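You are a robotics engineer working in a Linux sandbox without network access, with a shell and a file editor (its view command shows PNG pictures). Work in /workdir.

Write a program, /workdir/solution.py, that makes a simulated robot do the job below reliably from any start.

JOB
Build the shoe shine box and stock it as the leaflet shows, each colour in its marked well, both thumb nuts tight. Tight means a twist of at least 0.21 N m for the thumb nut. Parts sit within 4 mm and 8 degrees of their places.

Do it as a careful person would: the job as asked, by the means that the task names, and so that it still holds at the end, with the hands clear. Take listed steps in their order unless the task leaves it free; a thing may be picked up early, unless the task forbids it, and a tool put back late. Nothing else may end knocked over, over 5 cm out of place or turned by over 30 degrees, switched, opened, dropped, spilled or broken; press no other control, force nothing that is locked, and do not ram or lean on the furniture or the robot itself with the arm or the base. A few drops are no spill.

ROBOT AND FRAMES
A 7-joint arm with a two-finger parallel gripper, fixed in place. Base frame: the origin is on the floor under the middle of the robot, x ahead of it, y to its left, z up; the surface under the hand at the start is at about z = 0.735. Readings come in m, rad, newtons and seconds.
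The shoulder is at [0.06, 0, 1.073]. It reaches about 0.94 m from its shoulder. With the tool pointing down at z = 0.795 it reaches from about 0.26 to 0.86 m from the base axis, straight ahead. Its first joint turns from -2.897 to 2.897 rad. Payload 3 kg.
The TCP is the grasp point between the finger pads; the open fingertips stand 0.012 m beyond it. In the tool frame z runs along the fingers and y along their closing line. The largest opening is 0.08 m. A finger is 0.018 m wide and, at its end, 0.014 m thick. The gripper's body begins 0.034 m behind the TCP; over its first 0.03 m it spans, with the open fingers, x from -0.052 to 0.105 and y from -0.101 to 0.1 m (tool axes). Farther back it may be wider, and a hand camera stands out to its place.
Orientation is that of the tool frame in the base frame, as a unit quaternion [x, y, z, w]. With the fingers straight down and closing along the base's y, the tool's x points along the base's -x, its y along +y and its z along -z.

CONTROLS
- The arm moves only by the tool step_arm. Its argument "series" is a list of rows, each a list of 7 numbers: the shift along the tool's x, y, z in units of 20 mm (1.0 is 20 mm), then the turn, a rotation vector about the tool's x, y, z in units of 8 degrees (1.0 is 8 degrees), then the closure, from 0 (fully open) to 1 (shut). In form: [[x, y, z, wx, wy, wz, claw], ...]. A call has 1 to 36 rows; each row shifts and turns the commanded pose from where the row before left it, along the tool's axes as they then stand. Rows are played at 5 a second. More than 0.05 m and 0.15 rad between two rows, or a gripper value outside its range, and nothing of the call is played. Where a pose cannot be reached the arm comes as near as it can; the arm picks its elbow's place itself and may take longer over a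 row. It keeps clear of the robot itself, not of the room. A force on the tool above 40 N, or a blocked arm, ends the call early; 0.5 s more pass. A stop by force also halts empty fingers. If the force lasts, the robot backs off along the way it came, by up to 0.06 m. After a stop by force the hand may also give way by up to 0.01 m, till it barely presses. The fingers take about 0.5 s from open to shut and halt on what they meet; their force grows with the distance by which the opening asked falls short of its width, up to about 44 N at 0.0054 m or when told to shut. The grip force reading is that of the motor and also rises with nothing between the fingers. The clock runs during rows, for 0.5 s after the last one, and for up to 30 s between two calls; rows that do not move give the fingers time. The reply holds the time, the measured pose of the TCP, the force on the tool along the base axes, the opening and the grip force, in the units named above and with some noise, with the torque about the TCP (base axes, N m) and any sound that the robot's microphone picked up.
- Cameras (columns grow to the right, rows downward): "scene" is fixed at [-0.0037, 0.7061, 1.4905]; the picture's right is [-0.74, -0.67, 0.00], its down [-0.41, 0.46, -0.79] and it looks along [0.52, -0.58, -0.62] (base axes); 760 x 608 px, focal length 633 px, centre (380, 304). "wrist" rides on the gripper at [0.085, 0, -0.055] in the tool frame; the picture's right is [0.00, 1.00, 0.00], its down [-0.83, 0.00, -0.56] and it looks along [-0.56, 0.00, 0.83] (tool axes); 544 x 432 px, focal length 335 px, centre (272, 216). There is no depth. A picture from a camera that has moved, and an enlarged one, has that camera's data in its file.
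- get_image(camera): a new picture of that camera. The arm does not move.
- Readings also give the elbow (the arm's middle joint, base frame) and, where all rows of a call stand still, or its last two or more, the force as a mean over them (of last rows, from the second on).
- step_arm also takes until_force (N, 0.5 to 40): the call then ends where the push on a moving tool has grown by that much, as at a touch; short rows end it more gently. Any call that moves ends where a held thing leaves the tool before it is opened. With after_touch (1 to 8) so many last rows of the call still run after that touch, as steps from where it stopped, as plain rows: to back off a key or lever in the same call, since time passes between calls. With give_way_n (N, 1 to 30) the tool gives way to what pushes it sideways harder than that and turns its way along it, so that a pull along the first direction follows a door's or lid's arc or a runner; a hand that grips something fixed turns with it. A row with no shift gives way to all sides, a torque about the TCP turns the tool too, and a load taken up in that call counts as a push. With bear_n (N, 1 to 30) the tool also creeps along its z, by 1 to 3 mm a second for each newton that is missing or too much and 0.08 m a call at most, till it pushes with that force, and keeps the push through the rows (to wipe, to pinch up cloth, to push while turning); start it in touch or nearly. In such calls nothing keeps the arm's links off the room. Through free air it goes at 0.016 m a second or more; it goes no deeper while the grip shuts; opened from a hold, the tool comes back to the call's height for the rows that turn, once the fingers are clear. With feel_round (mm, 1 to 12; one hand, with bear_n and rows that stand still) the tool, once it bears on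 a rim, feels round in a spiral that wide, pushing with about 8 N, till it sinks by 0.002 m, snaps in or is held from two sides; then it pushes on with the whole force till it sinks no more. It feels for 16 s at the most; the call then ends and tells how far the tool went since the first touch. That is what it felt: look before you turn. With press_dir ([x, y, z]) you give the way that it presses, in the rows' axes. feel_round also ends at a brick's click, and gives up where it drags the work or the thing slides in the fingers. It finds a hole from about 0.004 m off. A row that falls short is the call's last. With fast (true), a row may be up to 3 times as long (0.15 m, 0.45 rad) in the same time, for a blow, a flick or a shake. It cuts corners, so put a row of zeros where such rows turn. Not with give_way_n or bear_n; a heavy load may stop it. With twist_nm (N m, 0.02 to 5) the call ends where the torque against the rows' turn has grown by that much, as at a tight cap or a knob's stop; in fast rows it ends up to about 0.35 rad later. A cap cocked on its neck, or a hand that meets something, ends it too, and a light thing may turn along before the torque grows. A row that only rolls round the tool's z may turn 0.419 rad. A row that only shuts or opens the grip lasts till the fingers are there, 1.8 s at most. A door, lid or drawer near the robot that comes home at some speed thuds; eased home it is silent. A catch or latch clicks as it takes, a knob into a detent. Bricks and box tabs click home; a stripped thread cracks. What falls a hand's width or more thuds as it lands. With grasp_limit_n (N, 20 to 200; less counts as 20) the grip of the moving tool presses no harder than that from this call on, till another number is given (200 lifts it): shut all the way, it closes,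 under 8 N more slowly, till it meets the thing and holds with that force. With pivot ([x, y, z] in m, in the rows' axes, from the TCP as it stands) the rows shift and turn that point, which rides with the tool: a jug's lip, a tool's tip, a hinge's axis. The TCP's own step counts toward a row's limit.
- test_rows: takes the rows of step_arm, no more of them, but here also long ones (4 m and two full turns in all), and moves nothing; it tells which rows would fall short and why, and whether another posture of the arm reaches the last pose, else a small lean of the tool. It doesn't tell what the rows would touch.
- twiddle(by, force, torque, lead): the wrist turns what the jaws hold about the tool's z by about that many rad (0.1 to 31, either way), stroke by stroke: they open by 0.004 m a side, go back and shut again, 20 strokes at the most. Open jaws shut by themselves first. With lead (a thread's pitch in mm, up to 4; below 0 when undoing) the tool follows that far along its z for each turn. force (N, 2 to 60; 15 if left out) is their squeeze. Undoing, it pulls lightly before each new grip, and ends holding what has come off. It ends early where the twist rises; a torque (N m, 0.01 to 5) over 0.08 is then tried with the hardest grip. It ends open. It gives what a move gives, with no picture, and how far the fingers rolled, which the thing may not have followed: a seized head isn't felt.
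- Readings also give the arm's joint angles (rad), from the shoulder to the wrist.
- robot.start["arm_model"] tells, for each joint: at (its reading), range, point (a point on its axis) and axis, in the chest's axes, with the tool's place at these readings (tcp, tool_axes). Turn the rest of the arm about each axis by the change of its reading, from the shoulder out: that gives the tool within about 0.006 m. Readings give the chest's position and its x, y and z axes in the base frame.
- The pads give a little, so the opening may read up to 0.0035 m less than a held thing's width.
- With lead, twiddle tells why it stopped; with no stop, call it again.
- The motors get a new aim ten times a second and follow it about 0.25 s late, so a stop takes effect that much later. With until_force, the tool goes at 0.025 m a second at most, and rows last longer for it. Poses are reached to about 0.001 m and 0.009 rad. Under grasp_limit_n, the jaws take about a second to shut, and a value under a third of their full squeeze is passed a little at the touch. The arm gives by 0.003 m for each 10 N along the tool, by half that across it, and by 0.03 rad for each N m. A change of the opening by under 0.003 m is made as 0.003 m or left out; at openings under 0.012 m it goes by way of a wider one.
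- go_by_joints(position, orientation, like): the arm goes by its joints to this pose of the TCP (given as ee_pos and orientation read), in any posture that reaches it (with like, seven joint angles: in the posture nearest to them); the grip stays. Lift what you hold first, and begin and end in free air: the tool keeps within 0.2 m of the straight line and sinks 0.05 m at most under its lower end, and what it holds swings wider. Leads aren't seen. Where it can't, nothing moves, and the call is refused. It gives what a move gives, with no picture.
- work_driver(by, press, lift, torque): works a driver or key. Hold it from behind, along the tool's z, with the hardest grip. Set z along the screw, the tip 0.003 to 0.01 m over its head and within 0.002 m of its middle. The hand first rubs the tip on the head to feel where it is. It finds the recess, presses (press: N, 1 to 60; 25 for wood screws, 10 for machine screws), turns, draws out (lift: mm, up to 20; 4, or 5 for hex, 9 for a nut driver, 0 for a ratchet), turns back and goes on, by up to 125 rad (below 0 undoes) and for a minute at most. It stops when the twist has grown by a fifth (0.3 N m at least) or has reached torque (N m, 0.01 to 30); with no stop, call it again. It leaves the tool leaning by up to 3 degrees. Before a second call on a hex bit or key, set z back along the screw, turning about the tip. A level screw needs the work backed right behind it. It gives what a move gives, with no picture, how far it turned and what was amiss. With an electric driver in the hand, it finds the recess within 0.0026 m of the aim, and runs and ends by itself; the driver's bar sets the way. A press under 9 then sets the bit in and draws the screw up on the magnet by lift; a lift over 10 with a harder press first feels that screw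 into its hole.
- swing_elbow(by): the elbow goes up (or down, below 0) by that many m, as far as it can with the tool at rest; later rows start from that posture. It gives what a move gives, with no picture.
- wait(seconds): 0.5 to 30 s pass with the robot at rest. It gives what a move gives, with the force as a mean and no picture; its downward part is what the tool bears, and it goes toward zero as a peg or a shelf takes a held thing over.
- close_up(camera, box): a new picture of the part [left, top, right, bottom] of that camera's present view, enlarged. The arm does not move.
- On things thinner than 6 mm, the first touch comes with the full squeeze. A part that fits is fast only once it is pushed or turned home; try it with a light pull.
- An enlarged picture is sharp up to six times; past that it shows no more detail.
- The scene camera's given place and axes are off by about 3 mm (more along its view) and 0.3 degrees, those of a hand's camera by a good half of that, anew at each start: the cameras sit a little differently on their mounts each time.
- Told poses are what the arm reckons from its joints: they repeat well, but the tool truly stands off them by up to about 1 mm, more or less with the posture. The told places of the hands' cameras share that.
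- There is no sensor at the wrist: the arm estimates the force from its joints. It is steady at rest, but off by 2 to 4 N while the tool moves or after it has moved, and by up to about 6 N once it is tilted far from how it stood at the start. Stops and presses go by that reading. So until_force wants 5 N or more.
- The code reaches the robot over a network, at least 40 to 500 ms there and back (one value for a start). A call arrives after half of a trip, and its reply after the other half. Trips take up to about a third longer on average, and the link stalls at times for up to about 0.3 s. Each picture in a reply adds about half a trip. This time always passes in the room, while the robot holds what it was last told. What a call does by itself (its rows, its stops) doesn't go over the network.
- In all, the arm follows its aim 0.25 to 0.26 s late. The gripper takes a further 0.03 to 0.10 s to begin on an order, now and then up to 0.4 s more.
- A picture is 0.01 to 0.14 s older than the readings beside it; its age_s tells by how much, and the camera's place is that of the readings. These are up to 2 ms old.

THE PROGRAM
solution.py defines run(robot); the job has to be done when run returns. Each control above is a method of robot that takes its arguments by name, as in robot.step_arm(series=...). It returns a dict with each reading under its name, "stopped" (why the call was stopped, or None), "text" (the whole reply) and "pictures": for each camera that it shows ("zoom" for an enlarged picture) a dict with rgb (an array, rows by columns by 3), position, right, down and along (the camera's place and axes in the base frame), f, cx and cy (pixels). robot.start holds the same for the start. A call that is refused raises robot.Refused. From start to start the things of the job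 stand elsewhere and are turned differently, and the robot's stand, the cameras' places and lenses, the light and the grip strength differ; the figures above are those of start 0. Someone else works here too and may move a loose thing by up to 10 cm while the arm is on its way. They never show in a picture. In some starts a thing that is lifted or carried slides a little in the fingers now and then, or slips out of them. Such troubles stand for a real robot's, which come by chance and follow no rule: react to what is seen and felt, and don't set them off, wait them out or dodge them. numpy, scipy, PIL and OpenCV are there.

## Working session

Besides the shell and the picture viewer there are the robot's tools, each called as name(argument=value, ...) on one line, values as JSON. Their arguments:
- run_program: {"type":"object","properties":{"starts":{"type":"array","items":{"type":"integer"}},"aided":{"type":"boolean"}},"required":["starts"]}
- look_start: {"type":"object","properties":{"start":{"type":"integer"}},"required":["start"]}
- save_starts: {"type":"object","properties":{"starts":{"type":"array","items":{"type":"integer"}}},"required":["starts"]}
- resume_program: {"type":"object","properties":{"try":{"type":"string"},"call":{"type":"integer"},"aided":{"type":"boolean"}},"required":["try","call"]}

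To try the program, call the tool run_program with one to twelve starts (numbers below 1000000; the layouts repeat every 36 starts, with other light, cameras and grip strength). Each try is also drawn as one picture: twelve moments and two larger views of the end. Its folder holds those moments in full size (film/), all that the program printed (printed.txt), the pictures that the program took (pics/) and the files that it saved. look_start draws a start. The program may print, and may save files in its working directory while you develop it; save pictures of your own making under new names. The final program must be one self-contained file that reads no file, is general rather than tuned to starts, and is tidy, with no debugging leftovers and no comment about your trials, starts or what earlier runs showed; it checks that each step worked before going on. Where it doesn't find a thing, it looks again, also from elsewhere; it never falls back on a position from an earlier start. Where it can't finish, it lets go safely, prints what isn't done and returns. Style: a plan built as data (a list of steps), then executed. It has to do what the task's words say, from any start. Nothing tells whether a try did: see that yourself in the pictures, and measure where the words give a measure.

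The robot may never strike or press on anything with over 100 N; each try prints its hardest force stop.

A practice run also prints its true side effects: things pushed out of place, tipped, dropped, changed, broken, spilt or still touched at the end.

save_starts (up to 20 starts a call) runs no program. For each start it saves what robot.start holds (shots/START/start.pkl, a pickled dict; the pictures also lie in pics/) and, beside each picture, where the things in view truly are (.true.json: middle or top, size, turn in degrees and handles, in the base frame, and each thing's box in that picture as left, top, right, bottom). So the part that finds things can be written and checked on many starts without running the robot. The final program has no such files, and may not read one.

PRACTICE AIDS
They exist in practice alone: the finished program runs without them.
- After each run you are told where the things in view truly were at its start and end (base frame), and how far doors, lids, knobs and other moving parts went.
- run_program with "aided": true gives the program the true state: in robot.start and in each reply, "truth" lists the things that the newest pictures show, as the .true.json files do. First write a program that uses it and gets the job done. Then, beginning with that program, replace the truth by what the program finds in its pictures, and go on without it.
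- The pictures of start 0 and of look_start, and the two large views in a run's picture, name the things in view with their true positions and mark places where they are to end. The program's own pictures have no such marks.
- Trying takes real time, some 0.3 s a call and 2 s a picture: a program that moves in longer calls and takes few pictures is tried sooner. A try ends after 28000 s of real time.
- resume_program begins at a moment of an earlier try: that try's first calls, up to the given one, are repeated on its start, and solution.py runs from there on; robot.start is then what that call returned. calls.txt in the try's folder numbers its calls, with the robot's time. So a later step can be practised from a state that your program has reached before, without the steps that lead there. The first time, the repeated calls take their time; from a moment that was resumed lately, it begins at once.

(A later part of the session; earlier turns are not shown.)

```bash
cd /workdir; cat src/c_arm.py src/d_sight.py
```

```text
# ---------------------------------------------------------------------------------------------- the arm

class Chain:
    """Kinematics of the arm, for many postures at once."""

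    REST = np.array([0, 0, 0, 2.2, 0, 1.0, 0])

    def __init__(self, model, chest):
        self.at, self.axes = np.array(model["at"]), unit(np.array(model["axis"]))
        self.points = np.array(model["point"]) + chest
        self.low, self.high = np.array(model["range"]).T
        self.tool = pose(np.array(model["tcp"]) + chest, Rotation.from_matrix(np.transpose(model["tool_axes"])).as_matrix())
        self.shoulder = self.points[0]
        self.cross = np.cross(np.eye(3), self.axes[:, None])

    def forward(self, q):
        """Tool poses, and each joint's point and axis."""
        R, p = np.tile(np.eye(3), (len(q), 1, 1)), np.zeros((len(q), 3))
        points, axes = [], []
        for K, point, axis, angle in zip(self.cross, self.points, self.axes, (q - self.at).T[..., None, None]):
            points.append(R @ point + p)
            axes.append(R @ axis)
            R = R @ (np.eye(3) + np.sin(angle) * K + (1 - np.cos(angle)) * (K @ K))
            p = points[-1] - R @ point
        return pose(p, R) @ self.tool, np.stack(points, 1), np.stack(axes, 1)

    def solve(self, goals, q, rounds=25, relax=0.0):
        """Postures near q that reach the goals, and which of them do. Relax keeps the joints off their stops."""
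        q = np.array(np.broadcast_to(q, (len(goals), 7)))
        for left in range(rounds, -1, -1):
            T, points, axes = self.forward(q)
            spins = 0.3 * turn_vector(goals[:, :3, :3] @ np.swapaxes(T[:, :3, :3], 1, 2))
            error = np.concatenate([goals[:, :3, 3] - T[:, :3, 3], spins], 1)
            if left == 0:
                return q, np.linalg.norm(error, axis=1) < 0.5 * MM
            J = np.concatenate([np.cross(axes, T[:, None, :3, 3] - points), 0.3 * axes], 2)
            pull = np.maximum(self.low + 0.5 - q, 0) - np.maximum(q - self.high + 0.5, 0)
            pull[:, 2] -= 0.3 * q[:, 2]
            pull *= relax * (left > 5)
            rest = error - np.einsum("nij,ni->nj", J, pull)
            step = pull + (J @ np.linalg.solve(np.swapaxes(J, 1, 2) @ J + 2e-4 * np.eye(6), rest[..., None]))[..., 0]
            q = np.clip(q + step / np.maximum(1, np.abs(step).max(1, keepdims=True) / 0.4), self.low, self.high)

    def postures(self, goals):
        """An elbow-up posture for each goal, and how far its joints keep from their stops (below 0: no reach)."""
        best, room = np.zeros((len(goals), 7)), np.full(len(goals), -1.0)
        for roll in (0.0, 1.5, -1.5):
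            todo = np.flatnonzero(room < 0.25)
            if len(todo) == 0:
                break
            q = np.tile(self.REST, (len(todo), 1))
            q[:, 0], q[:, 4] = heading(place(goals[todo], -0.2 * Z) - self.shoulder), roll
            off = np.swapaxes(self.forward(q)[0][:, :3, :3], 1, 2) @ goals[todo, :3, :3]
            twist = np.arctan2(off[:, 1, 0] - off[:, 0, 1], off[:, 0, 0] + off[:, 1, 1])
            middle = (self.low[6] + self.high[6]) / 2
            q[:, 6] = (twist - middle + np.pi) % (2 * np.pi) - np.pi + middle
            q, reached = self.solve(goals[todo], q, 30, relax=0.4)
            found = np.where(reached, self.room(q), -1)
            better = found > room[todo]
            best[todo[better]], room[todo[better]] = q[better], found[better]
        return best, room

    def room(self, q):
        """The least angle left to a stop; a nearly straight elbow and a far swung one count as stops."""
        stops = np.minimum(q - self.low, self.high - q).min(-1)
        return np.minimum.reduce([stops, q[..., 3] - 0.55, 1.9 - np.abs(q[..., 2]), 1.9 - np.abs(q[..., 4]) + 0.6])


class Arm:
    """Moves the tool to poses. Rows are steps from the commanded pose, so that pose is kept beside the measured one."""

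    def __init__(self, robot):
        self.robot = robot
        self.chain = Chain(robot.start["arm_model"], np.round(robot.start["chest position"], 3))
        self.claw, self.trim = 0.0, np.eye(3)
        self.note(robot.start)
        self.aim = self.tool

    def note(self, reply):
        self.reply = reply
        self.q, self.gap = np.array(reply["joint angles"]), reply["finger_gap"]
        self.force = np.array(reply.get("mean force", reply["ft_force"]))
        told = Rotation.from_quat(reply["orientation"]).as_matrix()
        finer = self.chain.forward(self.q[None])[0][0, :3, :3]
        self.read_axes = finer if np.abs(finer - told).max() < 0.006 else told
        self.tool = pose(reply["ee_pos"], self.read_axes @ self.trim)
        return reply["stopped"]

    def retrim(self, axes):
        """Takes the tool's axes from a finer source; later readings go on from there."""
        self.trim, self.tool = self.read_axes.T @ axes, pose(self.tool[:3, 3], axes)

    def call(self, control, **arguments):
        try:
            return self.note(getattr(self.robot, control)(**arguments))
        except self.robot.Refused as refusal:
            raise Trouble(f"{control} was refused: {refusal}") from None

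    def follow(self, poses, **options):
        """Plays one row for each pose; returns why it stopped early, if it did."""
        for first in range(0, len(poses), 36):
            rows = []
            for T in poses[first:first + 36]:
                step = inverse(self.aim) @ T
                rows.append([*(step[:3, 3] / 0.02).tolist(), *(turn_vector(step[:3, :3]) / (8 * DEG)).tolist(), self.claw])
                self.aim = T
            try:
                stopped = self.call("step_arm", series=rows, **options)
            finally:
                distance, angle = gap_between(self.aim, self.tool)
                if distance > 2.5 * MM or angle > 0.02:
                    self.aim = self.tool
            if stopped:
                self.aim = self.tool
                return stopped
        return None

    def move(self, goal, stride=0.03, rest=0, **options):
        """A straight move, eased in and out where it is long."""
        way = list(steps_between(self.aim, goal, stride))
        if stride > 0.01 and gap_between(self.aim, goal)[0] > 0.015:
            way = [between(self.aim, way[0], 0.35), *way[:-1], between(goal, [self.aim, *way][-2], 0.3), goal]
        return self.follow(way + [goal] * rest, **options)

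    def jump(self, q):
        """Goes to a posture by the joints, or, if that is refused, by rows along the same way."""
        way = self.chain.forward(np.linspace(self.q, q, 3 + int(np.abs(q - self.q).sum() / 0.12)))[0]
        goal = way[-1]
        try:
            stopped = self.call("go_by_joints", position=goal[:3, 3].tolist(), like=q.tolist(),
                                orientation=Rotation.from_matrix(goal[:3, :3]).as_quat().tolist())
        except Trouble:
            return self.follow([T for a, b in zip(way, way[1:]) for T in steps_between(a, b, 0.045)])
        self.aim = self.tool if stopped or gap_between(goal, self.tool)[0] > 2.5 * MM else goal
        return stopped

    def grip(self, gap, rows=1, **options):
        self.claw = float(np.clip(1 - gap / OPEN, 0, 1))
        return self.follow([self.aim] * rows, **options)

    def pause(self, seconds=0.5):
        self.call("wait", seconds=seconds)



# ---------------------------------------------------------------------------------------------- seeing

def hand_pieces(tool, gap):
    """The hand as shapes with their poses."""
    return [(PALM, tool), *[(FINGER, tool @ spin(side) @ pose(gap / 2 * Y)) for side in (0, np.pi)]]


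def camera_pose(picture):
    axes = np.transpose([picture[name] for name in ("right", "down", "along")])
    return pose(picture["position"], Rotation.from_matrix(axes).as_matrix())


class View:
    """One picture of the hand camera, which rides on the tool at the pose lens."""

    def __init__(self, picture, tool, gap, lens):
        self.rgb, self.tool, self.gap, self.pose = picture["rgb"], tool, gap, tool @ lens
        self.f, self.centre = picture["f"], np.array([picture["cx"], picture["cy"]]) - 0.5
        self.blurs = {}

    @property
    def eye(self):
        return self.pose[:3, 3]

    def blurred(self, sigma):
        sigma = 0.7 * 1.2 ** np.round(np.log(np.clip(sigma / 0.7, 1, 4)) / np.log(1.2))
        if sigma not in self.blurs:
            self.blurs = {**dict(list(self.blurs.items())[-1:]), sigma: cv2.GaussianBlur(self.rgb.astype(np.float32), (0, 0), sigma)}
        return self.blurs[sigma]

    def project(self, points):
        lens = np.array([[self.f, 0, self.centre[0]], [0, self.f, self.centre[1]], Z]) @ inverse(self.pose)[:3]
        local = lens[:, :3].astype(points.dtype) @ points.reshape(-1, 3).T + lens[:, 3:].astype(points.dtype)
        return np.stack(local[:2] / np.maximum(local[2], MM), -1).reshape(points.shape[:-1] + (2,))

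    def frames(self, pixels, border=2):
        return ((pixels > border) & (pixels < np.array(self.rgb.shape[1::-1]) - 1 - border)).all(-1)

    def shows(self, points, blockers=()):
        """Which points lie in the picture, with neither the hand nor a blocker (shape, pose) in front."""
        seen = self.frames(self.project(points))
        for margin, pieces in ((1.5 * MM, hand_pieces(self.tool, self.gap)), (0.7 * MM, blockers)):
            for shape, T in pieces:
                seen[seen] = ~shape.hides(place(inverse(T), self.eye), carry(inverse(T), points[seen]), margin)
        return seen


def sample(image, pixels):
    """The image's values at pixels (rows, columns, 2)."""
    return cv2.remap(image, pixels.astype(np.float32), None, cv2.INTER_LINEAR, borderMode=cv2.BORDER_REPLICATE)


def sample_many(image, pixels):
    return np.concatenate([sample(image, pixels[first:first + 30000]) for first in range(0, len(pixels), 30000)])


Marks = namedtuple("Marks", "points across pixel offsets strengths")


def edge_marks(view, shape, T, blockers, reach):
    """For each visible edge point of the shape, the colour steps that the picture has within reach across the edge."""
    points, directions, printed = shape.edges(place(inverse(T), view.eye))
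    points, directions = carry(T, points), directions @ T[:3, :3].T
    seen = view.shows(points, blockers) & (np.linalg.norm(np.cross(unit(points - view.eye), directions), axis=1) > 0.25)
    points, directions, printed = points[seen], directions[seen], printed[seen]
    if len(points) == 0:
        return Marks(points, points, np.zeros(0), np.zeros((0, 31)), np.zeros((0, 31)))
    across = unit(np.cross(points - view.eye, directions))
    pixels = view.project(points)
    sideways, along = [(view.project(points + 0.1 * MM * way) - pixels) / (0.1 * MM) for way in (across, directions)]
    pixel = 1 / np.linalg.norm(sideways, axis=1)
    stride = np.maximum(reach / 16, 0.6 * pixel)[:, None]
    steps = np.arange(-18, 19)
    track = pixels[:, None] + (steps * stride)[..., None] * sideways[:, None]
    image = view.blurred(np.median(stride[:, 0] / pixel))
    colours = np.mean([sample(image, track + k * unit(along)[:, None]) for k in (-2.4, -1.2, 0, 1.2, 2.4)], 0)
    slope, ridge = colours[:, 3:-1] - colours[:, 1:-3], colours[:, 2:-2] - (colours[:, 4:] + colours[:, :-4]) / 2
    change = np.linalg.norm(np.where(printed[:, None, None], ridge, slope), axis=2)
    before, here, after = change[:, :-2], change[:, 1:-1], change[:, 2:]
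    peak = (here > before) & (here >= after) & view.frames(track[:, 3:-3], 0)
    offsets = (steps[3:-3] + peak * 0.5 * (before - after) / np.minimum(before - 2 * here + after, -1e-6)) * stride
    contrast = (here / (4 + 0.06 * colours[:, 3:-3].mean(2))) ** 2
    return Marks(points, across, pixel, offsets, peak * contrast / (1 + contrast))


def agree(marks, slopes, leeway, start, reach):
    """The step that lays the edges on their marks, held towards start by the leeway of each of its values."""
    step = np.zeros(len(leeway))
    noise = np.hypot(0.6 * marks.pixel, 0.2 * MM)
    for share in (0.5, 0.35, 0.25, 0.18, 0.12, 0.12):
        spread = np.maximum(share * reach, 1.3 * noise)
        miss = marks.offsets - (slopes @ step)[:, None]
        belief = marks.strengths * np.exp(-0.5 * (miss / spread[:, None]) ** 2)
        belief = belief ** 2 / ((belief ** 2).sum(1, keepdims=True) + 0.05)
        weighted = slopes / (spread ** 2)[:, None]
        step = np.linalg.solve(weighted.T @ (slopes * belief.sum(1)[:, None]) + np.diag(leeway ** -2.0),
                               weighted.T @ (belief * marks.offsets).sum(1) + start / leeway ** 2)
    miss = (marks.offsets - (slopes @ step)[:, None]) / (1.6 * noise[:, None])
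    return step, (marks.strengths * np.exp(-0.5 * miss ** 2)).max(1)


def slopes_of(marks, T):
    """How far each edge point moves across its edge as the frame T is nudged."""
    return np.hstack([marks.across @ T[:3, :3], np.cross(marks.points - T[:3, 3], marks.across) @ T[:3, :3]])


def step_between(A, B):
    D = inverse(A) @ B
    return np.concatenate([D[:3, 3], turn_vector(D[:3, :3])])


def joined(marks):
    return Marks(*(np.concatenate(part) for part in zip(*marks)))


Fit = namedtuple("Fit", "pose quality count")


def fit(shape, T, views, leeway, blockers=(), reaches=(5, 3, 1.5, 1.5)):
    """The pose near T at which the shape's edges lie on those in the views, and the share of them that do.

    The leeway is in millimetres and degrees, along and about the shape's own axes through its middle.
    """
    leeway, centre = np.array(leeway) * np.repeat([MM, DEG], 3) + 1e-7, pose(shape.middle)
    first = T = T @ centre
    for reach in reaches:
        marks = joined(edge_marks(view, shape, T @ inverse(centre), blockers, reach * MM) for view in views)
        step, matches = agree(marks, slopes_of(marks, T), leeway, step_between(T, first), reach * MM)
        T = nudged(T, step)
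    return Fit(T @ inverse(centre), matches.sum() / (len(matches) + 3), len(matches))


def best_fit(shape, starts, views, leeway, blockers=()):
    """The best of the fits from many starting poses."""
    rough = sorted((fit(shape, T, views, leeway, reaches=(5, 3)) for T in starts), key=lambda f: -f.quality)
    return max((fit(shape, f.pose, views, leeway, blockers, (3, 2, 1.5, 1)) for f in rough[:4]), key=lambda f: f.quality)


def calibrate(T, views, blockers):
    """Fits the base together with the camera's place on its mount; corrects the views and returns both."""
    leeway = np.array([20, 20, 0.5, 0.02, 0.02, 10, 3, 3, 3, 0.3, 0.3, 0.3]) * np.tile(np.repeat([MM, DEG], 3), 2)
    first, mount = T, pose()
    for reach in np.array([8, 5, 3, 2, 1.5, 1.5]) * MM:
        marks = [edge_marks(view, BASE, T, blockers, reach) for view in views]
        slopes = np.concatenate([np.hstack([slopes_of(m, T), -slopes_of(m, view.pose)]) for m, view in zip(marks, views)])
        start = np.concatenate([step_between(T, first), step_between(mount, pose())])
        step, matches = agree(joined(marks), slopes, leeway, start, reach)
        T, mount = nudged(T, step[:6]), nudged(mount, step[6:])
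        for view in views:
            view.pose = nudged(view.pose, step[6:])
    return Fit(T, matches.mean(), len(matches)), mount
```

```bash
cd /workdir; cat src/e_search.py src/f_things.py
```

```text
# ---------------------------------------------------------------------------------------------- searching

# Each paint is a few tones, as mean and spread of (brightness, warmth, redness) against the bare table's.
PAINTS = {
    "wood": [((-0.03, -0.03, 0), (0.13, 0.035, 0.012)), ((-0.15, 0.03, 0), (0.16, 0.04, 0.014)),
             ((-0.35, 0.1, 0.05), (0.14, 0.04, 0.015)), ((-0.65, 0.11, 0.05), (0.17, 0.05, 0.02)),
             ((-0.5, 0.22, 0.11), (0.2, 0.07, 0.022)), ((-0.7, 0.1, 0.12), (0.2, 0.08, 0.022))],
    "black": [((-1.6, -0.25, 0.05), (0.45, 0.13, 0.035)), ((-0.8, -0.17, 0.02), (0.3, 0.09, 0.03))],
    "brown": [((-1.2, 0.25, 0.2), (0.4, 0.19, 0.047)), ((-0.4, 0, 0.13), (0.25, 0.11, 0.035))],
    "cream": [((0.1, -0.15, 0), (0.13, 0.04, 0.013)), ((-0.3, -0.08, 0), (0.22, 0.04, 0.016))],
    "white": [((0.22, -0.34, 0.03), (0.13, 0.04, 0.013)), ((-0.1, -0.29, 0.04), (0.2, 0.06, 0.015))],
    "blue": [((-0.7, -1.1, -0.03), (0.3, 0.28, 0.06))],
    "yellow": [((-0.4, 0.7, -0.22), (0.3, 0.2, 0.08))],
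    "red": [((-0.8, 0.43, 0.66), (0.25, 0.13, 0.16))],
    "green": [((-0.65, -0.43, -0.57), (0.25, 0.15, 0.17))],
}


def paint_maps(view):
    """The picture's tones, and for each paint how likely (0 to 255) each pixel is to show it."""
    red, green, blue = np.moveaxis(np.log(cv2.GaussianBlur(view.rgb.astype(np.float32), (0, 0), 0.8) + 8), 2, 0)
    tones = np.stack([green, red - blue, red - 1.6 * green + 0.6 * blue], -1)
    some = tones[::3, ::3].reshape(-1, 3)
    wood = some[(np.abs(some[:, 1] - 0.45) < 0.25) & (np.abs(some[:, 2] + 0.05) < 0.08)]
    wood = wood if len(wood) > 100 else some
    tones -= np.median(wood[wood[:, 0] >= np.percentile(wood[:, 0], 60)], 0)
    odds = {paint: sum((1 + (((tones - np.float32(mean)) / np.float32(spread)) ** 2).sum(-1) / 8) ** -5 / np.float32(np.prod(spread))
                       for mean, spread in known) for paint, known in PAINTS.items()}
    odds["wood"] *= 2
    total = sum(odds.values()) + 0.3
    return (tones / (0.25, 0.12, 0.08)).astype(np.float16), {paint: (255 * value / total).astype(np.uint8) for paint, value in odds.items()}


class Survey:
    """Several views of one stretch of table, searched for things."""

    def __init__(self, views):
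        self.views = views
        self.tones, self.paints = zip(*map(paint_maps, views))
        self.clear = [self._clear(view) for view in views]
        self.random = np.random.default_rng(0)
        spots = np.array([view.eye + view.pose[:3, 2] * (TABLE - view.eye[2]) / view.pose[2, 2] for view in views])
        self.xs, self.ys = (np.arange(low - 0.35, high + 0.35, 4 * MM) for low, high in zip(spots.min(0), spots.max(0)[:2]))

    @staticmethod
    def _clear(view):
        """1 for the pixels that no finger hides."""
        clear = np.ones(view.rgb.shape[:2], np.float32)
        for finger, T in hand_pieces(view.tool, view.gap)[1:]:
            pixels = view.project(carry(T, finger.skin + 2 * MM * finger.normals))
            cv2.fillConvexPoly(clear, cv2.convexHull(pixels.astype(np.int32)), 0)
        return cv2.copyMakeBorder(clear[1:-1, 1:-1], 1, 1, 1, 1, cv2.BORDER_CONSTANT, value=0)

    def _plane(self, height):
        return np.stack(np.broadcast_arrays(self.xs, self.ys[:, None], TABLE + height), -1).astype(np.float32)

    def _slants(self, height):
        """The edges that the views show on a level plane, as strength times (cos, sin) of twice their angle."""
        total, count = 0, 1.0
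        for view, clear in zip(self.views, self.clear):
            pixels = view.project(self._plane(height))
            image = np.log(sample(cv2.GaussianBlur(view.rgb, (0, 0), 1.2), pixels).astype(np.float32) + 30)
            dx, dy = (cv2.Sobel(image, cv2.CV_32F, *way) for way in ((1, 0), (0, 1)))
            slant = np.stack([(dy * dy - dx * dx).sum(2), -2 * (dx * dy).sum(2)], -1)
            seen = cv2.erode(sample(clear, pixels), np.ones((3, 3)))[..., None]
            total, count = total + seen * slant / (np.linalg.norm(slant, axis=2, keepdims=True) + 0.5), count + seen
        return cv2.GaussianBlur(total / count, (0, 0), 0.6)

    def by_outline(self, shape, heights=(0,), avoid=(), count=5):
        """The level poses, at one of the heights and clear of the poses to avoid, at which the level edges match best."""
        points, directions, _ = shape.edges(Z)
        lying = np.abs(directions[:, 2]) < 0.01
        points, directions, half = points[lying], directions[lying], int(np.linalg.norm(shape.high[:2]) / (4 * MM)) + 2
        tiers = np.round(points[:, 2] / (4 * MM)) * 4 * MM
        found, taken = [], sum(np.linalg.norm(self._plane(0) - T[:3, 3], axis=2) < 0.22 for T in avoid)
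        for height in heights:
            fields = {tier: cv2.split(self._slants(height + tier)) for tier in np.unique(tiers) if (tiers == tier).sum() > 40}
            for yaw in around(120):
                cells = np.round(carry(spin(yaw), points)[:, :2] / (4 * MM)).astype(int) + half
                angles, score = 2 * (heading(directions) + yaw), np.float32(-1e3 * taken)
                for tier, field_pair in fields.items():
                    for slants, wanted in zip(field_pair, (np.cos(angles), np.sin(angles))):
                        kernel = np.zeros((2 * half + 1,) * 2, np.float32)
                        kernel[cells[tiers == tier, 1], cells[tiers == tier, 0]] = wanted[tiers == tier]
                        score = score + cv2.filter2D(slants, -1, kernel, borderType=cv2.BORDER_CONSTANT)
                for _ in range(2):
                    _, best, _, (column, row) = cv2.minMaxLoc(score)
                    found.append((best, flat(self.xs[column], self.ys[row], yaw, TABLE + height)))
                    cv2.circle(score, (column, row), 15, -1e3, -1)
        scores, poses = (np.array(part) for part in zip(*found))
        return poses[leaders(carry(poses, np.array([shape.low, shape.high])), scores, 0.03, count)]

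    def _likeness(self, shape, poses, images, width):
        """How clearly the paint ends at the shape's outline, looking this far to either side, for each pose."""
        scores, count = 0, 0.7
        points, first, second = np.moveaxis(self.random.permutation(shape.rims)[:250 if width > 3 * MM else None], 1, 0).astype(np.float32)
        inward, poses = min(width, 0.15 * np.median(shape.high - shape.low)), poses.astype(np.float32)
        for view, image, clear in zip(self.views, images, self.clear):
            eyes = place(inverse(poses), view.eye).astype(np.float32)
            a, b = (eyes @ normals.T - (normals * points).sum(1) for normals in (first, second))
            which, rim = np.nonzero((a * b < 0) | (np.arange(len(points)) == 0))
            outward = unit(first[rim] * np.abs(b[which, rim, None]) + second[rim] * np.abs(a[which, rim, None]))
            at, outward = (np.einsum("nij,nj->ni", poses[which, :3, :3], v) for v in (points[rim], outward))
            pixels = view.project((at + poses[which, :3, 3])[:, None] + np.float32([[-inward], [width]]) * outward[:, None])
            values = sample_many(image, pixels)
            step, seen = values[:, 0] - values[:, 1], sample_many(clear, pixels[:, :1])[:, 0]
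            contrast = np.einsum("ni,ni->n", step[:, :3], step[:, :3])
            merit = 0.45 * step[:, 3] + 0.15 * values[:, 0, 3] + 0.4 * contrast / (1 + contrast)
            total, shown, merit = (np.bincount(which, v, len(poses)) for v in (None, seen, seen * merit))
            weight = np.clip(2 * shown / total - 0.5, 0, 1)
            scores, count = scores + weight * merit / (shown + 1e-9), count + weight
        return scores / count

    def spots(self, shape, paint, count):
        """The points in space at which the views agree on a patch of the paint."""
        width = np.median(shape.high - shape.low) / (4 * MM)
        heights = np.arange(0.012, max(shape.high[2], 0.04) + 0.005, 0.009)
        layers = []
        for height in heights:
            total, seen = 0, 1.0
            for view, paints, clear in zip(self.views, self.paints, self.clear):
                pixels = view.project(self._plane(height))
                image, shown = sample(paints[paint], pixels).astype(np.float32), sample(clear, pixels)
                patch = cv2.blur(image, (3, 3)) - cv2.blur(image, (int(1.5 * width) * 2 + 1,) * 2)
                total, seen = total + shown * np.sqrt(np.maximum(patch, 0)), seen + shown
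            layers.append(total / seen)
        best, layer = np.max(layers, 0), np.argmax(layers, 0)
        spots = []
        for _ in range(count):
            column, row = cv2.minMaxLoc(best)[3]
            spots.append((self.xs[column], self.ys[row], TABLE + heights[layer[row, column]]))
            cv2.circle(best, (column, row), int(max(width, 7)), 0, -1)
        return np.array(spots)

    def by_paint(self, look, paint, spots, count):
        """The poses near the spots, low over the table, at which the look's outline suits the paint best."""
        shape, size = look.shape, look.shape.high - look.shape.low
        images = [np.dstack([tones, (0.65 * paints[paint] + 0.35 * (255 - paints["wood"])) / 255]).astype(np.float32)
                  for tones, paints in zip(self.tones, self.paints)]
        tries = 40 + 4 * len(look.attitudes)
        poses = pose(np.repeat(spots, tries, 0), np.resize(look.attitudes, (tries * len(spots), 3, 3)))
        poses = poses @ pose(-shape.middle + self.random.uniform(-0.35, 0.35, (len(poses), 3)) * size)
        ends = shape.middle + np.outer((-0.5, 0.5), size[2] * Z if len(shape.profile) else size * X)
        strides = np.geomspace(max(0.01, 0.13 * np.median(size)), MM, 8 + int(size.max() / 0.05))
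        for stride in strides:
            lowest = (poses[:, 2, :3] @ shape.corners.T).min(1) + poses[:, 2, 3] - TABLE - shape.low[2]
            poses[:, 2, 3] += np.clip(lowest, -MM, look.highest) - lowest
            scores = self._likeness(shape, poses, images, MM + 0.45 * stride) - 2 * np.clip(lowest - 0.01, 0, 0.02)
            kept = leaders(carry(poses, ends), scores, 0.015 + 0.03 * (stride < 2 * MM), count + int(min(stride, 0.01) / MM))
            best = poses[kept], scores[kept]
            steps = self.random.normal(size=(len(kept), 24, 6)) * stride
            steps *= np.concatenate([0.35 + np.minimum(size, 0.2) / 0.1, 1.4 * np.array(look.sway) / size.max()])
            steps[:, 0] = 0
            poses = (nudged((poses[kept] @ pose(shape.middle))[:, None], steps) @ pose(-shape.middle)).reshape(-1, 4, 4)
        return best

    def share(self, shape, T, paint):
        """How much of what the views show of the shape has the paint."""
        total, count = 0, 1e-6
        points, normals = carry(T, shape.skin), shape.normals @ T[:3, :3].T
        for view, paints, clear in zip(self.views, self.paints, self.clear):
            pixels = view.project(points)[None]
            weight = np.maximum((normals * unit(view.eye - points)).sum(1) - 0.3, 0) * sample(clear, pixels)[0]
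            total, count = total + weight @ sample(paints[paint], pixels)[0] / 255, count + weight.sum()
        return total / count


def leaders(marks, scores, apart, count):
    """The indices of the best scores whose marks (points) lie apart."""
    scores, kept = scores.copy(), []
    while len(kept) < count and scores.max() > -np.inf:
        kept.append(scores.argmax())
        scores[np.linalg.norm(marks - marks[kept[-1]], axis=2).max(1) < apart] = -np.inf
    return kept


# ---------------------------------------------------------------------------------------------- the things

# A look is one way in which a thing may stand or lie: the piece of it that shows its paint, the attitudes to
# start from, how freely these vary about its three axes, and how high it may rest.
Look = namedtuple("Look", "shape attitudes sway highest", defaults=[0.037])


def tipped(degrees, count):
    return np.concatenate([turn(np.outer(around(count), Z)) @ turn(angle * DEG * X) for angle in degrees])


def disc_looks(shape):
    return [Look(shape, tipped([0], 1), (0, 0, 0)), Look(shape, tipped([18], 8), (0.5, 0.5, 0))]


def stick_looks(top, shape):
    return [Look(top, tipped([0], 1), (0, 0, 0)), Look(shape, tipped([65, 80, 90], 24), (1, 1, 0))]


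def panel_looks(shape):
    return [Look(shape, tipped([0], 48), (0, 0, 1)), Look(shape, tipped([-90, -25, 25, 90], 36), (3, 1, 1))]


Grips = namedtuple("Grips", "width span holds costs")


def grips(width, spots, tilts, depths, flips=(0,), cost=0, span=None):
    """Tool poses in a part's frame, and their costs, from spots (x, z) of one width and the depths of these in the fingers.

    The span is the widest place that the fingers pass on their way there.
    """
    spot, tilt, depth, flip = grid(range(len(spots)), tilts, depths, flips)
    x, z = np.array(spots)[spot].T
    poses = flat(x * MM, 0, flip * np.pi, z * MM) @ pose(R=tool_axes(0 * tilt, tilt * DEG)) @ pose(np.outer(-depth * MM, Z))
    costs = np.minimum((tilt / 30) ** 2, 1.5 + np.abs(tilt) / 30) + (x / 45) ** 2 + (depth - min(depths)) / 2.5 + spot / 20
    return Grips(width * MM, (span or width) * MM, poses, cost + costs)


@dataclass(eq=False)
class Kind:
    """A kind of part. A fit of it counts from the quality sure on.

    Its seat takes it from entry above its place on; it may be let go as much as a drop too high.
    """
    name: str
    shape: Shape
    looks: list
    sure: float
    grips: list
    entry: float
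    drops: tuple = (0,)
    spins: int = 1

    @property
    def round(self):
        return len(self.shape.profile) > 0

    def leeway(self, millimetres, degrees):
        return [millimetres] * 3 + [degrees, degrees, 0 if self.round else degrees]


ALL_TILTS = np.array([0, *np.outer([10, 20, 30, 40, 50, 60, 75, 90, 105, 120, 135, 155, 180], (1, -1)).ravel()])
SOME_TILTS = ALL_TILTS[:7]

TINS = Kind("tin", TIN, disc_looks(LID), 0.55, [grips(44, [(0, 14), (0, 10.5)], ALL_TILTS, (5, 8, 10))], 7.7 * MM, (0, 3 * MM), 24)
BOTTLES = Kind("bottle", BOTTLE, stick_looks(BOTTLE, BOTTLE), 0.42,
               [grips(21, [(0, 83)], ALL_TILTS, (3, 7)), grips(30, [(0, 50), (0, 35), (0, 18)], ALL_TILTS[7:], (2, 7), cost=0.5)],
               16 * MM, (0,), 24)
DAUBERS = Kind("dauber", DAUBER, stick_looks(BRUSH, DAUBER), 0.36,
               [grips(24, [(0, 65)], ALL_TILTS, (3, 6, 8)), grips(14, [(0, 40), (0, 25), (0, 12)], ALL_TILTS[9:], (3, 7), cost=2, span=24)],
               16 * MM, (0,), 24)
NUTS = Kind("thumb nut", NUT, disc_looks(NUT), 0.52, [grips(29, [(0, 10.5)], ALL_TILTS, (5, 7, 9))], 8 * MM, (0,), 24)
SIDES = Kind("side panel", SIDE, panel_looks(SIDE), 0.5,
             [grips(8, [(x, z) for z in (36, 43) for x in (24, -24, 34, -34, 46, -46)], SOME_TILTS, (3, 6), (0, 1))],
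             54 * MM, (0, 4 * MM))
DIVIDERS = Kind("divider", DIVIDER, panel_looks(DIVIDER), 0.5,
                [grips(8, [(x, z) for z in (40, 46) for x in (0, 21, -21)], SOME_TILTS, (3, 7))],
                52 * MM, (0, 4 * MM, 8 * MM, 12 * MM), 2)
ENDS = Kind("end panel", END, panel_looks(END), 0.5,
            [grips(8, [(x, z) for z in (110, 117) for x in (0, 18, -18, 24, -24)], SOME_TILTS, (3, 6))], 54 * MM, (0, 4 * MM), 2)
RESTS = Kind("foot rest", REST, [], 0.48, [grips(54, [(x, 6) for x in (0, 20, -20)], SOME_TILTS, (6,), (0, 1))], 28 * MM)


@dataclass(eq=False)
class Thing:
    """One part. Once lost it has no pose and is sought near where it was; once in its seat it has the step that put it there."""
    kind: Kind
    paint: str
    pose: np.ndarray = None
    near: np.ndarray = None
    step: object = None
    home: np.ndarray = None
    moves: int = 0
    misses: list = field(default_factory=list)

    @property
    def solid(self):
        return self.kind.shape, self.pose

    @property
    def centre(self):
        return place(self.pose, self.kind.shape.middle)

    def __str__(self):
        return f"{self.paint} {self.kind.name}"


Find = namedtuple("Find", "merit kind paint pose")


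def overlap(shape, T, others):
    """The share of the shape's core that lies inside any of the others (shape, pose)."""
    points = carry(T, shape.skin[::3] - 3.5 * MM * shape.normals[::3])
    return max([np.mean(other.distance(carry(inverse(U), points)) < 0) for other, U in others], default=0)


def finds(survey, thing, known):
    """What may be this thing in the survey, apart from the known things (shape, pose); places where it was missed count less."""
    kind, paint = thing.kind, thing.paint
    spots = survey.spots(kind.shape, paint, 40)
    for shape, T in known:
        if shape is LEAFLET:
            spots = spots[~np.all([shape.hides(place(inverse(T), v.eye), carry(inverse(T), spots), 3 * MM) for v in survey.views], 0)]
    for look in kind.looks if len(spots) else ():
        for T, likeness in zip(*survey.by_paint(look, paint, spots[:12 if kind.round else 16], 3)):
            if likeness > 0.2 and overlap(kind.shape, T, known) < 0.45:
                twins = [T, T @ spin(np.pi)] if kind is SIDES else [T]
                best = max((fit(kind.shape, U, survey.views, kind.leeway(4, 6 if any(look.sway[:2]) else 1), reaches=(4, 3, 2))
                            for U in twins), key=lambda f: f.quality)
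                missed = sum(np.linalg.norm(miss - place(best.pose, kind.shape.middle)) < 0.03 for miss in thing.misses)
                merit = likeness + best.quality + 0.5 * survey.share(look.shape, best.pose, paint) - 0.2 * min(missed, 2)
                yield Find(merit, kind, paint, best.pose)


def identify(survey, wanted, known):
    """Gives poses to those of the wanted things that the survey shows, the most evident first."""
    taken = []
    found = [find for thing in {(t.kind, t.paint): t for t in wanted}.values() for find in finds(survey, thing, known)]
    for merit, kind, paint, T in sorted(found, key=lambda f: -f.merit):
        thing = next((t for t in wanted if t.pose is None and (t.kind, t.paint) == (kind, paint)), None)
        if thing and merit > 0.9 and overlap(kind.shape, T, known) < 0.45 and overlap(kind.shape, T, taken) < 0.05:
            thing.pose = T
            taken.append((kind.shape, T))
```

```bash
cd /workdir; cat src/g_plan.py; cat src/y_job.py src/z_run.py
```

```text
# ---------------------------------------------------------------------------------------------- planning

HIGH = TABLE + 0.19
SLACK = 3.5 * MM


def hand_points(gap):
    """Points of the hand in the tool's frame, and the room that each one takes."""
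    rows = [np.column_stack([carry(T, shape.skin), np.full(len(shape.skin), 0 if shape is FINGER else 2 * MM)])
            for shape, T in [*hand_pieces(pose(), gap), (CAMERA, pose())]]
    wrist = np.array([(0, 0, -150, 48), (0, -58, -135, 40), (0, 55, -122, 18)]) * MM
    return np.concatenate([*rows, wrist])


def part_points(shape):
    return np.column_stack([shape.skin[::3], np.zeros(len(shape.skin[::3]))])


def clearance(poses, spheres, solids, floor=TABLE, within=0.012):
    """For each pose, the least distance of its spheres (x, y, z, radius) from the floor and the solids (shape, pose)."""
    least = np.zeros(len(poses))
    for first in range(0, len(poses), 200):
        some = poses[first:first + 200].astype(np.float32)
        x, y, z = (some[:, i, :3] @ spheres[:, :3].T.astype(np.float32) + some[:, i, 3:] for i in range(3))
        room = np.minimum(z - floor - spheres[:, 3], within)
        reach = (spheres[:, 3] + within).astype(np.float32)
        for shape, T in solids:
            low, high = np.percentile(carry(T, shape.corners), (0, 100), axis=0).astype(np.float32)
            at = np.nonzero((z < high[2] + reach) & (x > low[0] - reach) & (x < high[0] + reach)
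                            & (y > low[1] - reach) & (y < high[1] + reach))
            points, radii = carry(inverse(T), np.column_stack([x[at], y[at], z[at]])), spheres[at[1], 3]
            for group in (radii < 5 * MM, radii >= 5 * MM):
                if group.any():
                    where = at[0][group], at[1][group]
                    room[where] = np.minimum(room[where], shape.distance(points[group], within + radii[group].max()) - radii[group])
        least[first:first + 200] = room.min(1)
    return least


def arm_clearance(chain, q, solids):
    """The least distance of the forearm and the wrist from the table and the solids."""
    tools, joints, _ = chain.forward(q)
    centres = np.stack([place(tools, -0.225 * Z), *[joints[:, 4] + share * (joints[:, 3] - joints[:, 4]) for share in (0, 0.3, 0.6)]], 1)
    return clearance(pose(centres.reshape(-1, 3)), np.array([[0, 0, 0, 0.075]]), solids, within=0.03).reshape(-1, 4).min(1)


def way_up(tools):
    """The direction nearest to straight up in which the open fingers slide off what they straddle."""
    closing = tools[..., :3, 1]
    return unit(Z - closing * closing[..., 2:])


def rise(tools, spheres, least):
    """How far each tool has to rise for its spheres to pass over everything."""
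    lowest = (tools[..., 2, :3] @ spheres[:, :3].T - spheres[:, 3]).min(-1) + tools[..., 2, 3]
    return np.maximum(HIGH - lowest, least)


def stances(chain, tools, gap, solids, lift):
    """The cost of standing at each tool pose, having come down from lift above it, and the posture up there."""
    costs, postures = np.full(len(tools), np.inf), np.zeros((len(tools), 7))
    lean = np.arcsin(np.clip(tools[:, 2, 0], -1, 1))
    ok = np.flatnonzero((tools[:, 2, 2] < -0.3) & (np.abs(tools[:, 2, 1]) < 0.65))
    room = clearance(tools[ok], hand_points(gap), solids)
    ok, room = ok[room > 0.8 * MM], room[room > 0.8 * MM]
    if len(ok):
        q, joints = chain.postures(tools[ok])
        ok, room, q, joints = (v[joints > 0.05] for v in (ok, room, q, joints))
    if len(ok):
        postures[ok], reached = chain.solve(shifted(tools[ok], lift * way_up(tools[ok])), q, 12)
        joints = np.minimum(joints, chain.room(postures[ok]))
        cost = (3 * np.maximum(1 - room / (6 * MM), 0) ** 2 + 0.4 * (1 - room / 0.012) + 5 * np.maximum(1 - joints / 0.45, 0) ** 2
                + 0.03 * (q[:, 6] ** 2 + q[:, 4] ** 2) + 1 + tools[ok, 2, 2] + 2 * np.minimum(lean[ok], 0) ** 2)
        costs[ok] = np.where(reached & (joints > 0.05) & (arm_clearance(chain, q, solids) > 5 * MM), cost, np.inf)
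    return costs, postures


def column(tool):
    """The tool poses on the way down to this one."""
    return shifted(tool, np.outer(np.array([0, 8, 18, 32, 50, 75, 110]) * MM, way_up(tool)))


def column_clear(tool, gap, solids):
    return clearance(column(tool), hand_points(gap), solids).min() > 0.5 * MM


def placements(chain, span, hold, goals, solids, drops):
    """The cost of each hold (first axis) for putting the part at each goal, with the tool poses and drops for it."""
    tools = goals @ hold[:, None]
    costs, chosen = np.full(tools.shape[:2], np.inf), np.zeros(tools.shape[:2])
    for drop in drops:
        todo = costs > 2
        cost = stances(chain, shifted(tools[todo], drop * Z), span + 2 * SLACK, solids, 0.17)[0] + drop / (5 * MM)
        chosen[todo] = np.where(cost < costs[todo], drop, chosen[todo])
        costs[todo] = np.minimum(cost, costs[todo])
    return costs, shifted(tools, chosen[..., None] * Z), chosen


def best_placement(costs, tools, span, solids):
    for index in np.argsort(costs)[:12]:
        if np.isfinite(costs[index]) and column_clear(tools[index], span + 2 * SLACK, solids):
            return index
    return None


Goals = namedtuple("Goals", "poses costs drops")
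Move = namedtuple("Move", "cost tool gap hold grips")


def best_move(chain, thing, grips, goals, solids, bound):
    """The cheapest move below the bound, by one of these grips, that takes the thing to one of the goals; or None."""
    _, span, holds, hold_costs = grips
    tools = thing.pose @ spin(around(thing.kind.spins)) @ holds[:, None]
    picks, gaps = tools.reshape(-1, 4, 4), span + 2 * np.array([7 * MM, SLACK])
    options = np.array([np.where(picks[:, 2, 0] > -0.45, stances(chain, picks, gap, solids, 0.19)[0] + extra, np.inf)
                        for gap, extra in zip(gaps, (0, 1.5))]).reshape(2, len(holds), -1)
    live = np.flatnonzero(options.min((0, 2)) + hold_costs < bound)
    if len(live) == 0:
        return None
    costs, ends, _ = placements(chain, span, holds[live], goals.poses, solids, goals.drops)
    costs += goals.costs
    totals = options[:, live] + (costs.min(1) + hold_costs[live])[:, None]
    for index in np.argsort(totals, axis=None)[:40]:
        narrow, row, turned = np.unravel_index(index, totals.shape)
        move = Move(totals.flat[index], tools[live[row], turned], gaps[narrow], holds[live[row]], grips)
        if move.cost >= bound:
            break
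        if column_clear(move.tool, move.gap, solids) and best_placement(costs[row], ends[row], span, solids) is not None:
            return move
    return None


def plan_pick(chain, thing, goals, solids):
    """The best way to take the thing so that it can be put at one of the goals, or None. Cheap holds are weighed first."""
    best, limits = None, (-1, 1.3, 2.5, 4, 5.5, 20)
    for low, high in zip(limits, limits[1:]):
        for width, span, holds, costs in thing.kind.grips:
            usable = (costs > low) & (costs <= high) & ((goals.poses @ holds[:, None])[..., 2, 2].min(1) < -0.3)
            usable[usable] = clearance(holds[usable], hand_points(span + 2 * SLACK), [(thing.kind.shape, pose())], -1) > 1.5 * MM
            if usable.any():
                some = Grips(width, span, holds[usable], costs[usable])
                best = best_move(chain, thing, some, goals, solids, best.cost if best else 99) or best
        if best and best.cost < high + 1.2:
            break
    return best


def route(chain, start, goal, spheres, solids, floor):
    """Postures that lead from start to goal, raised and drawn in as far as needed to pass everything."""
    best = None
    for shoulder, elbow in ((0, 0), (0.12, 0), (0.3, 0.15), (0.5, 0.4), (0.8, 0.7)):
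        offset = np.array([0, -shoulder, 0, elbow, 0, 0, 0])
        stops = np.clip([start, start + offset, goal + offset, goal] if shoulder else [start, goal], chain.low + 0.02, chain.high - 0.02)
        path = np.concatenate([np.linspace(a, b, 3 + int(np.abs(b - a).max() / 0.06)) for a, b in zip(stops, stops[1:])])
        room = np.minimum(clearance(chain.forward(path)[0], spheres, solids, floor, 0.03), arm_clearance(chain, path, solids))
        margin = room.min() - min(0.025, 0.8 * room[0], 0.8 * room[-1], room[0] - MM, room[-1] - MM)
        if best is None or margin > best[0]:
            best = margin, stops
        if margin >= 0:
            break
    if best[0] < -0.015:
        raise Trouble("there is no clear way for the arm")
    return [q for a, b in zip(best[1], best[1][1:]) for q in legs(chain, a, b)]


def legs(chain, a, b):
    """Splits a move of the joints till each leg keeps the tool near a straight line."""
    points = chain.forward(np.linspace(a, b, 9))[0][:, :3, 3]
    off = points - np.linspace(points[0], points[-1], 9)
    if np.linalg.norm(off, axis=1).max() < 0.1 and points[:, 2].min() > points[[0, -1], 2].min() - 0.03:
        return [b]
    return legs(chain, a, (a + b) / 2) + legs(chain, (a + b) / 2, b)


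# ---------------------------------------------------------------------------------------------- the job

@dataclass(eq=False)
class Step:
    """An action, the kind of part for it, its seat as a function of the scene, and the spot that shows which paint goes there."""
    name: str
    action: object
    kind: Kind = None
    seat: object = None
    mark: np.ndarray = None

    def goals(self, scene):
        return Goals(self.seat(scene) @ spin(around(self.kind.spins)), 0, self.kind.drops)


def at(x, y, z, degrees=0):
    return lambda scene: scene.base @ flat(x * MM, y * MM, degrees * DEG, z * MM)


def between_cleats(scene):
    a, b = (thing.pose[:3, 3] for thing in scene.things if thing.kind is SIDES)
    return flat(*(a + b)[:2] / 2, heading(a - b), scene.base[2, 3] + 14 * MM)


def dot(x, y, z, radius):
    return ring(radius, z, x, y, 8) * MM


STOCK = {TINS: ["black", "brown", "cream"], BOTTLES: ["blue", "white"], DAUBERS: ["black", "brown", "cream"], SIDES: ["red"] * 2,
         DIVIDERS: ["yellow"], ENDS: ["green"] * 2, RESTS: ["wooden"], NUTS: ["yellow"] * 2}

PLAN = [
    Step("finding the base and the parts", Worker.look_round),
    *[Step("a tin into its well", Worker.fit_in, TINS, at(x, y, 28), dot(x, y, 28, 7)) for x, y in TIN_WELLS],
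    *[Step("a bottle into its well", Worker.fit_in, BOTTLES, at(x, y, 14), dot(x + 26, y, 30.3, 1.5)) for x, y in BOTTLE_WELLS],
    *[Step("a dauber into its well", Worker.fit_in, DAUBERS, at(x, y, 14), dot(x + 16, y, 30.3, 1.5)) for x, y in DAUBER_WELLS],
    Step("checking the stock", Worker.review),
    Step("the far side panel, cleats inward", Worker.fit_in, SIDES, at(0, 75.1, 14, 180)),
    Step("the near side panel, cleats inward", Worker.fit_in, SIDES, at(0, -75.1, 14)),
    Step("the divider between the cleats", Worker.fit_in, DIVIDERS, between_cleats),
    *[Step("an end panel into its slots", Worker.fit_in, ENDS, at(x, 0, 14, 90)) for x in (145.15, -145.15)],
    Step("checking the walls", Worker.review),
    Step("the foot rest onto the studs", Worker.fit_in, RESTS, at(0, 0, 139)),
    *[step for x, y in STUDS for step in (Step("a thumb nut onto its stud", Worker.fit_in, NUTS, at(x, y, 151 + THREAD / MM)),
                                          Step("a thumb nut tight", Worker.tighten, NUTS, at(x, y, 151)))],
    Step("the first nut still tight", Worker.tighten, NUTS, at(*STUDS[0], 151)),
    Step("the hand clear", Worker.withdraw),
]


def run(robot):
    things = [Thing(kind, paint) for kind, paints in STOCK.items() for paint in paints]
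    Worker(Scene(Arm(robot), things)).carry_out(PLAN)
```

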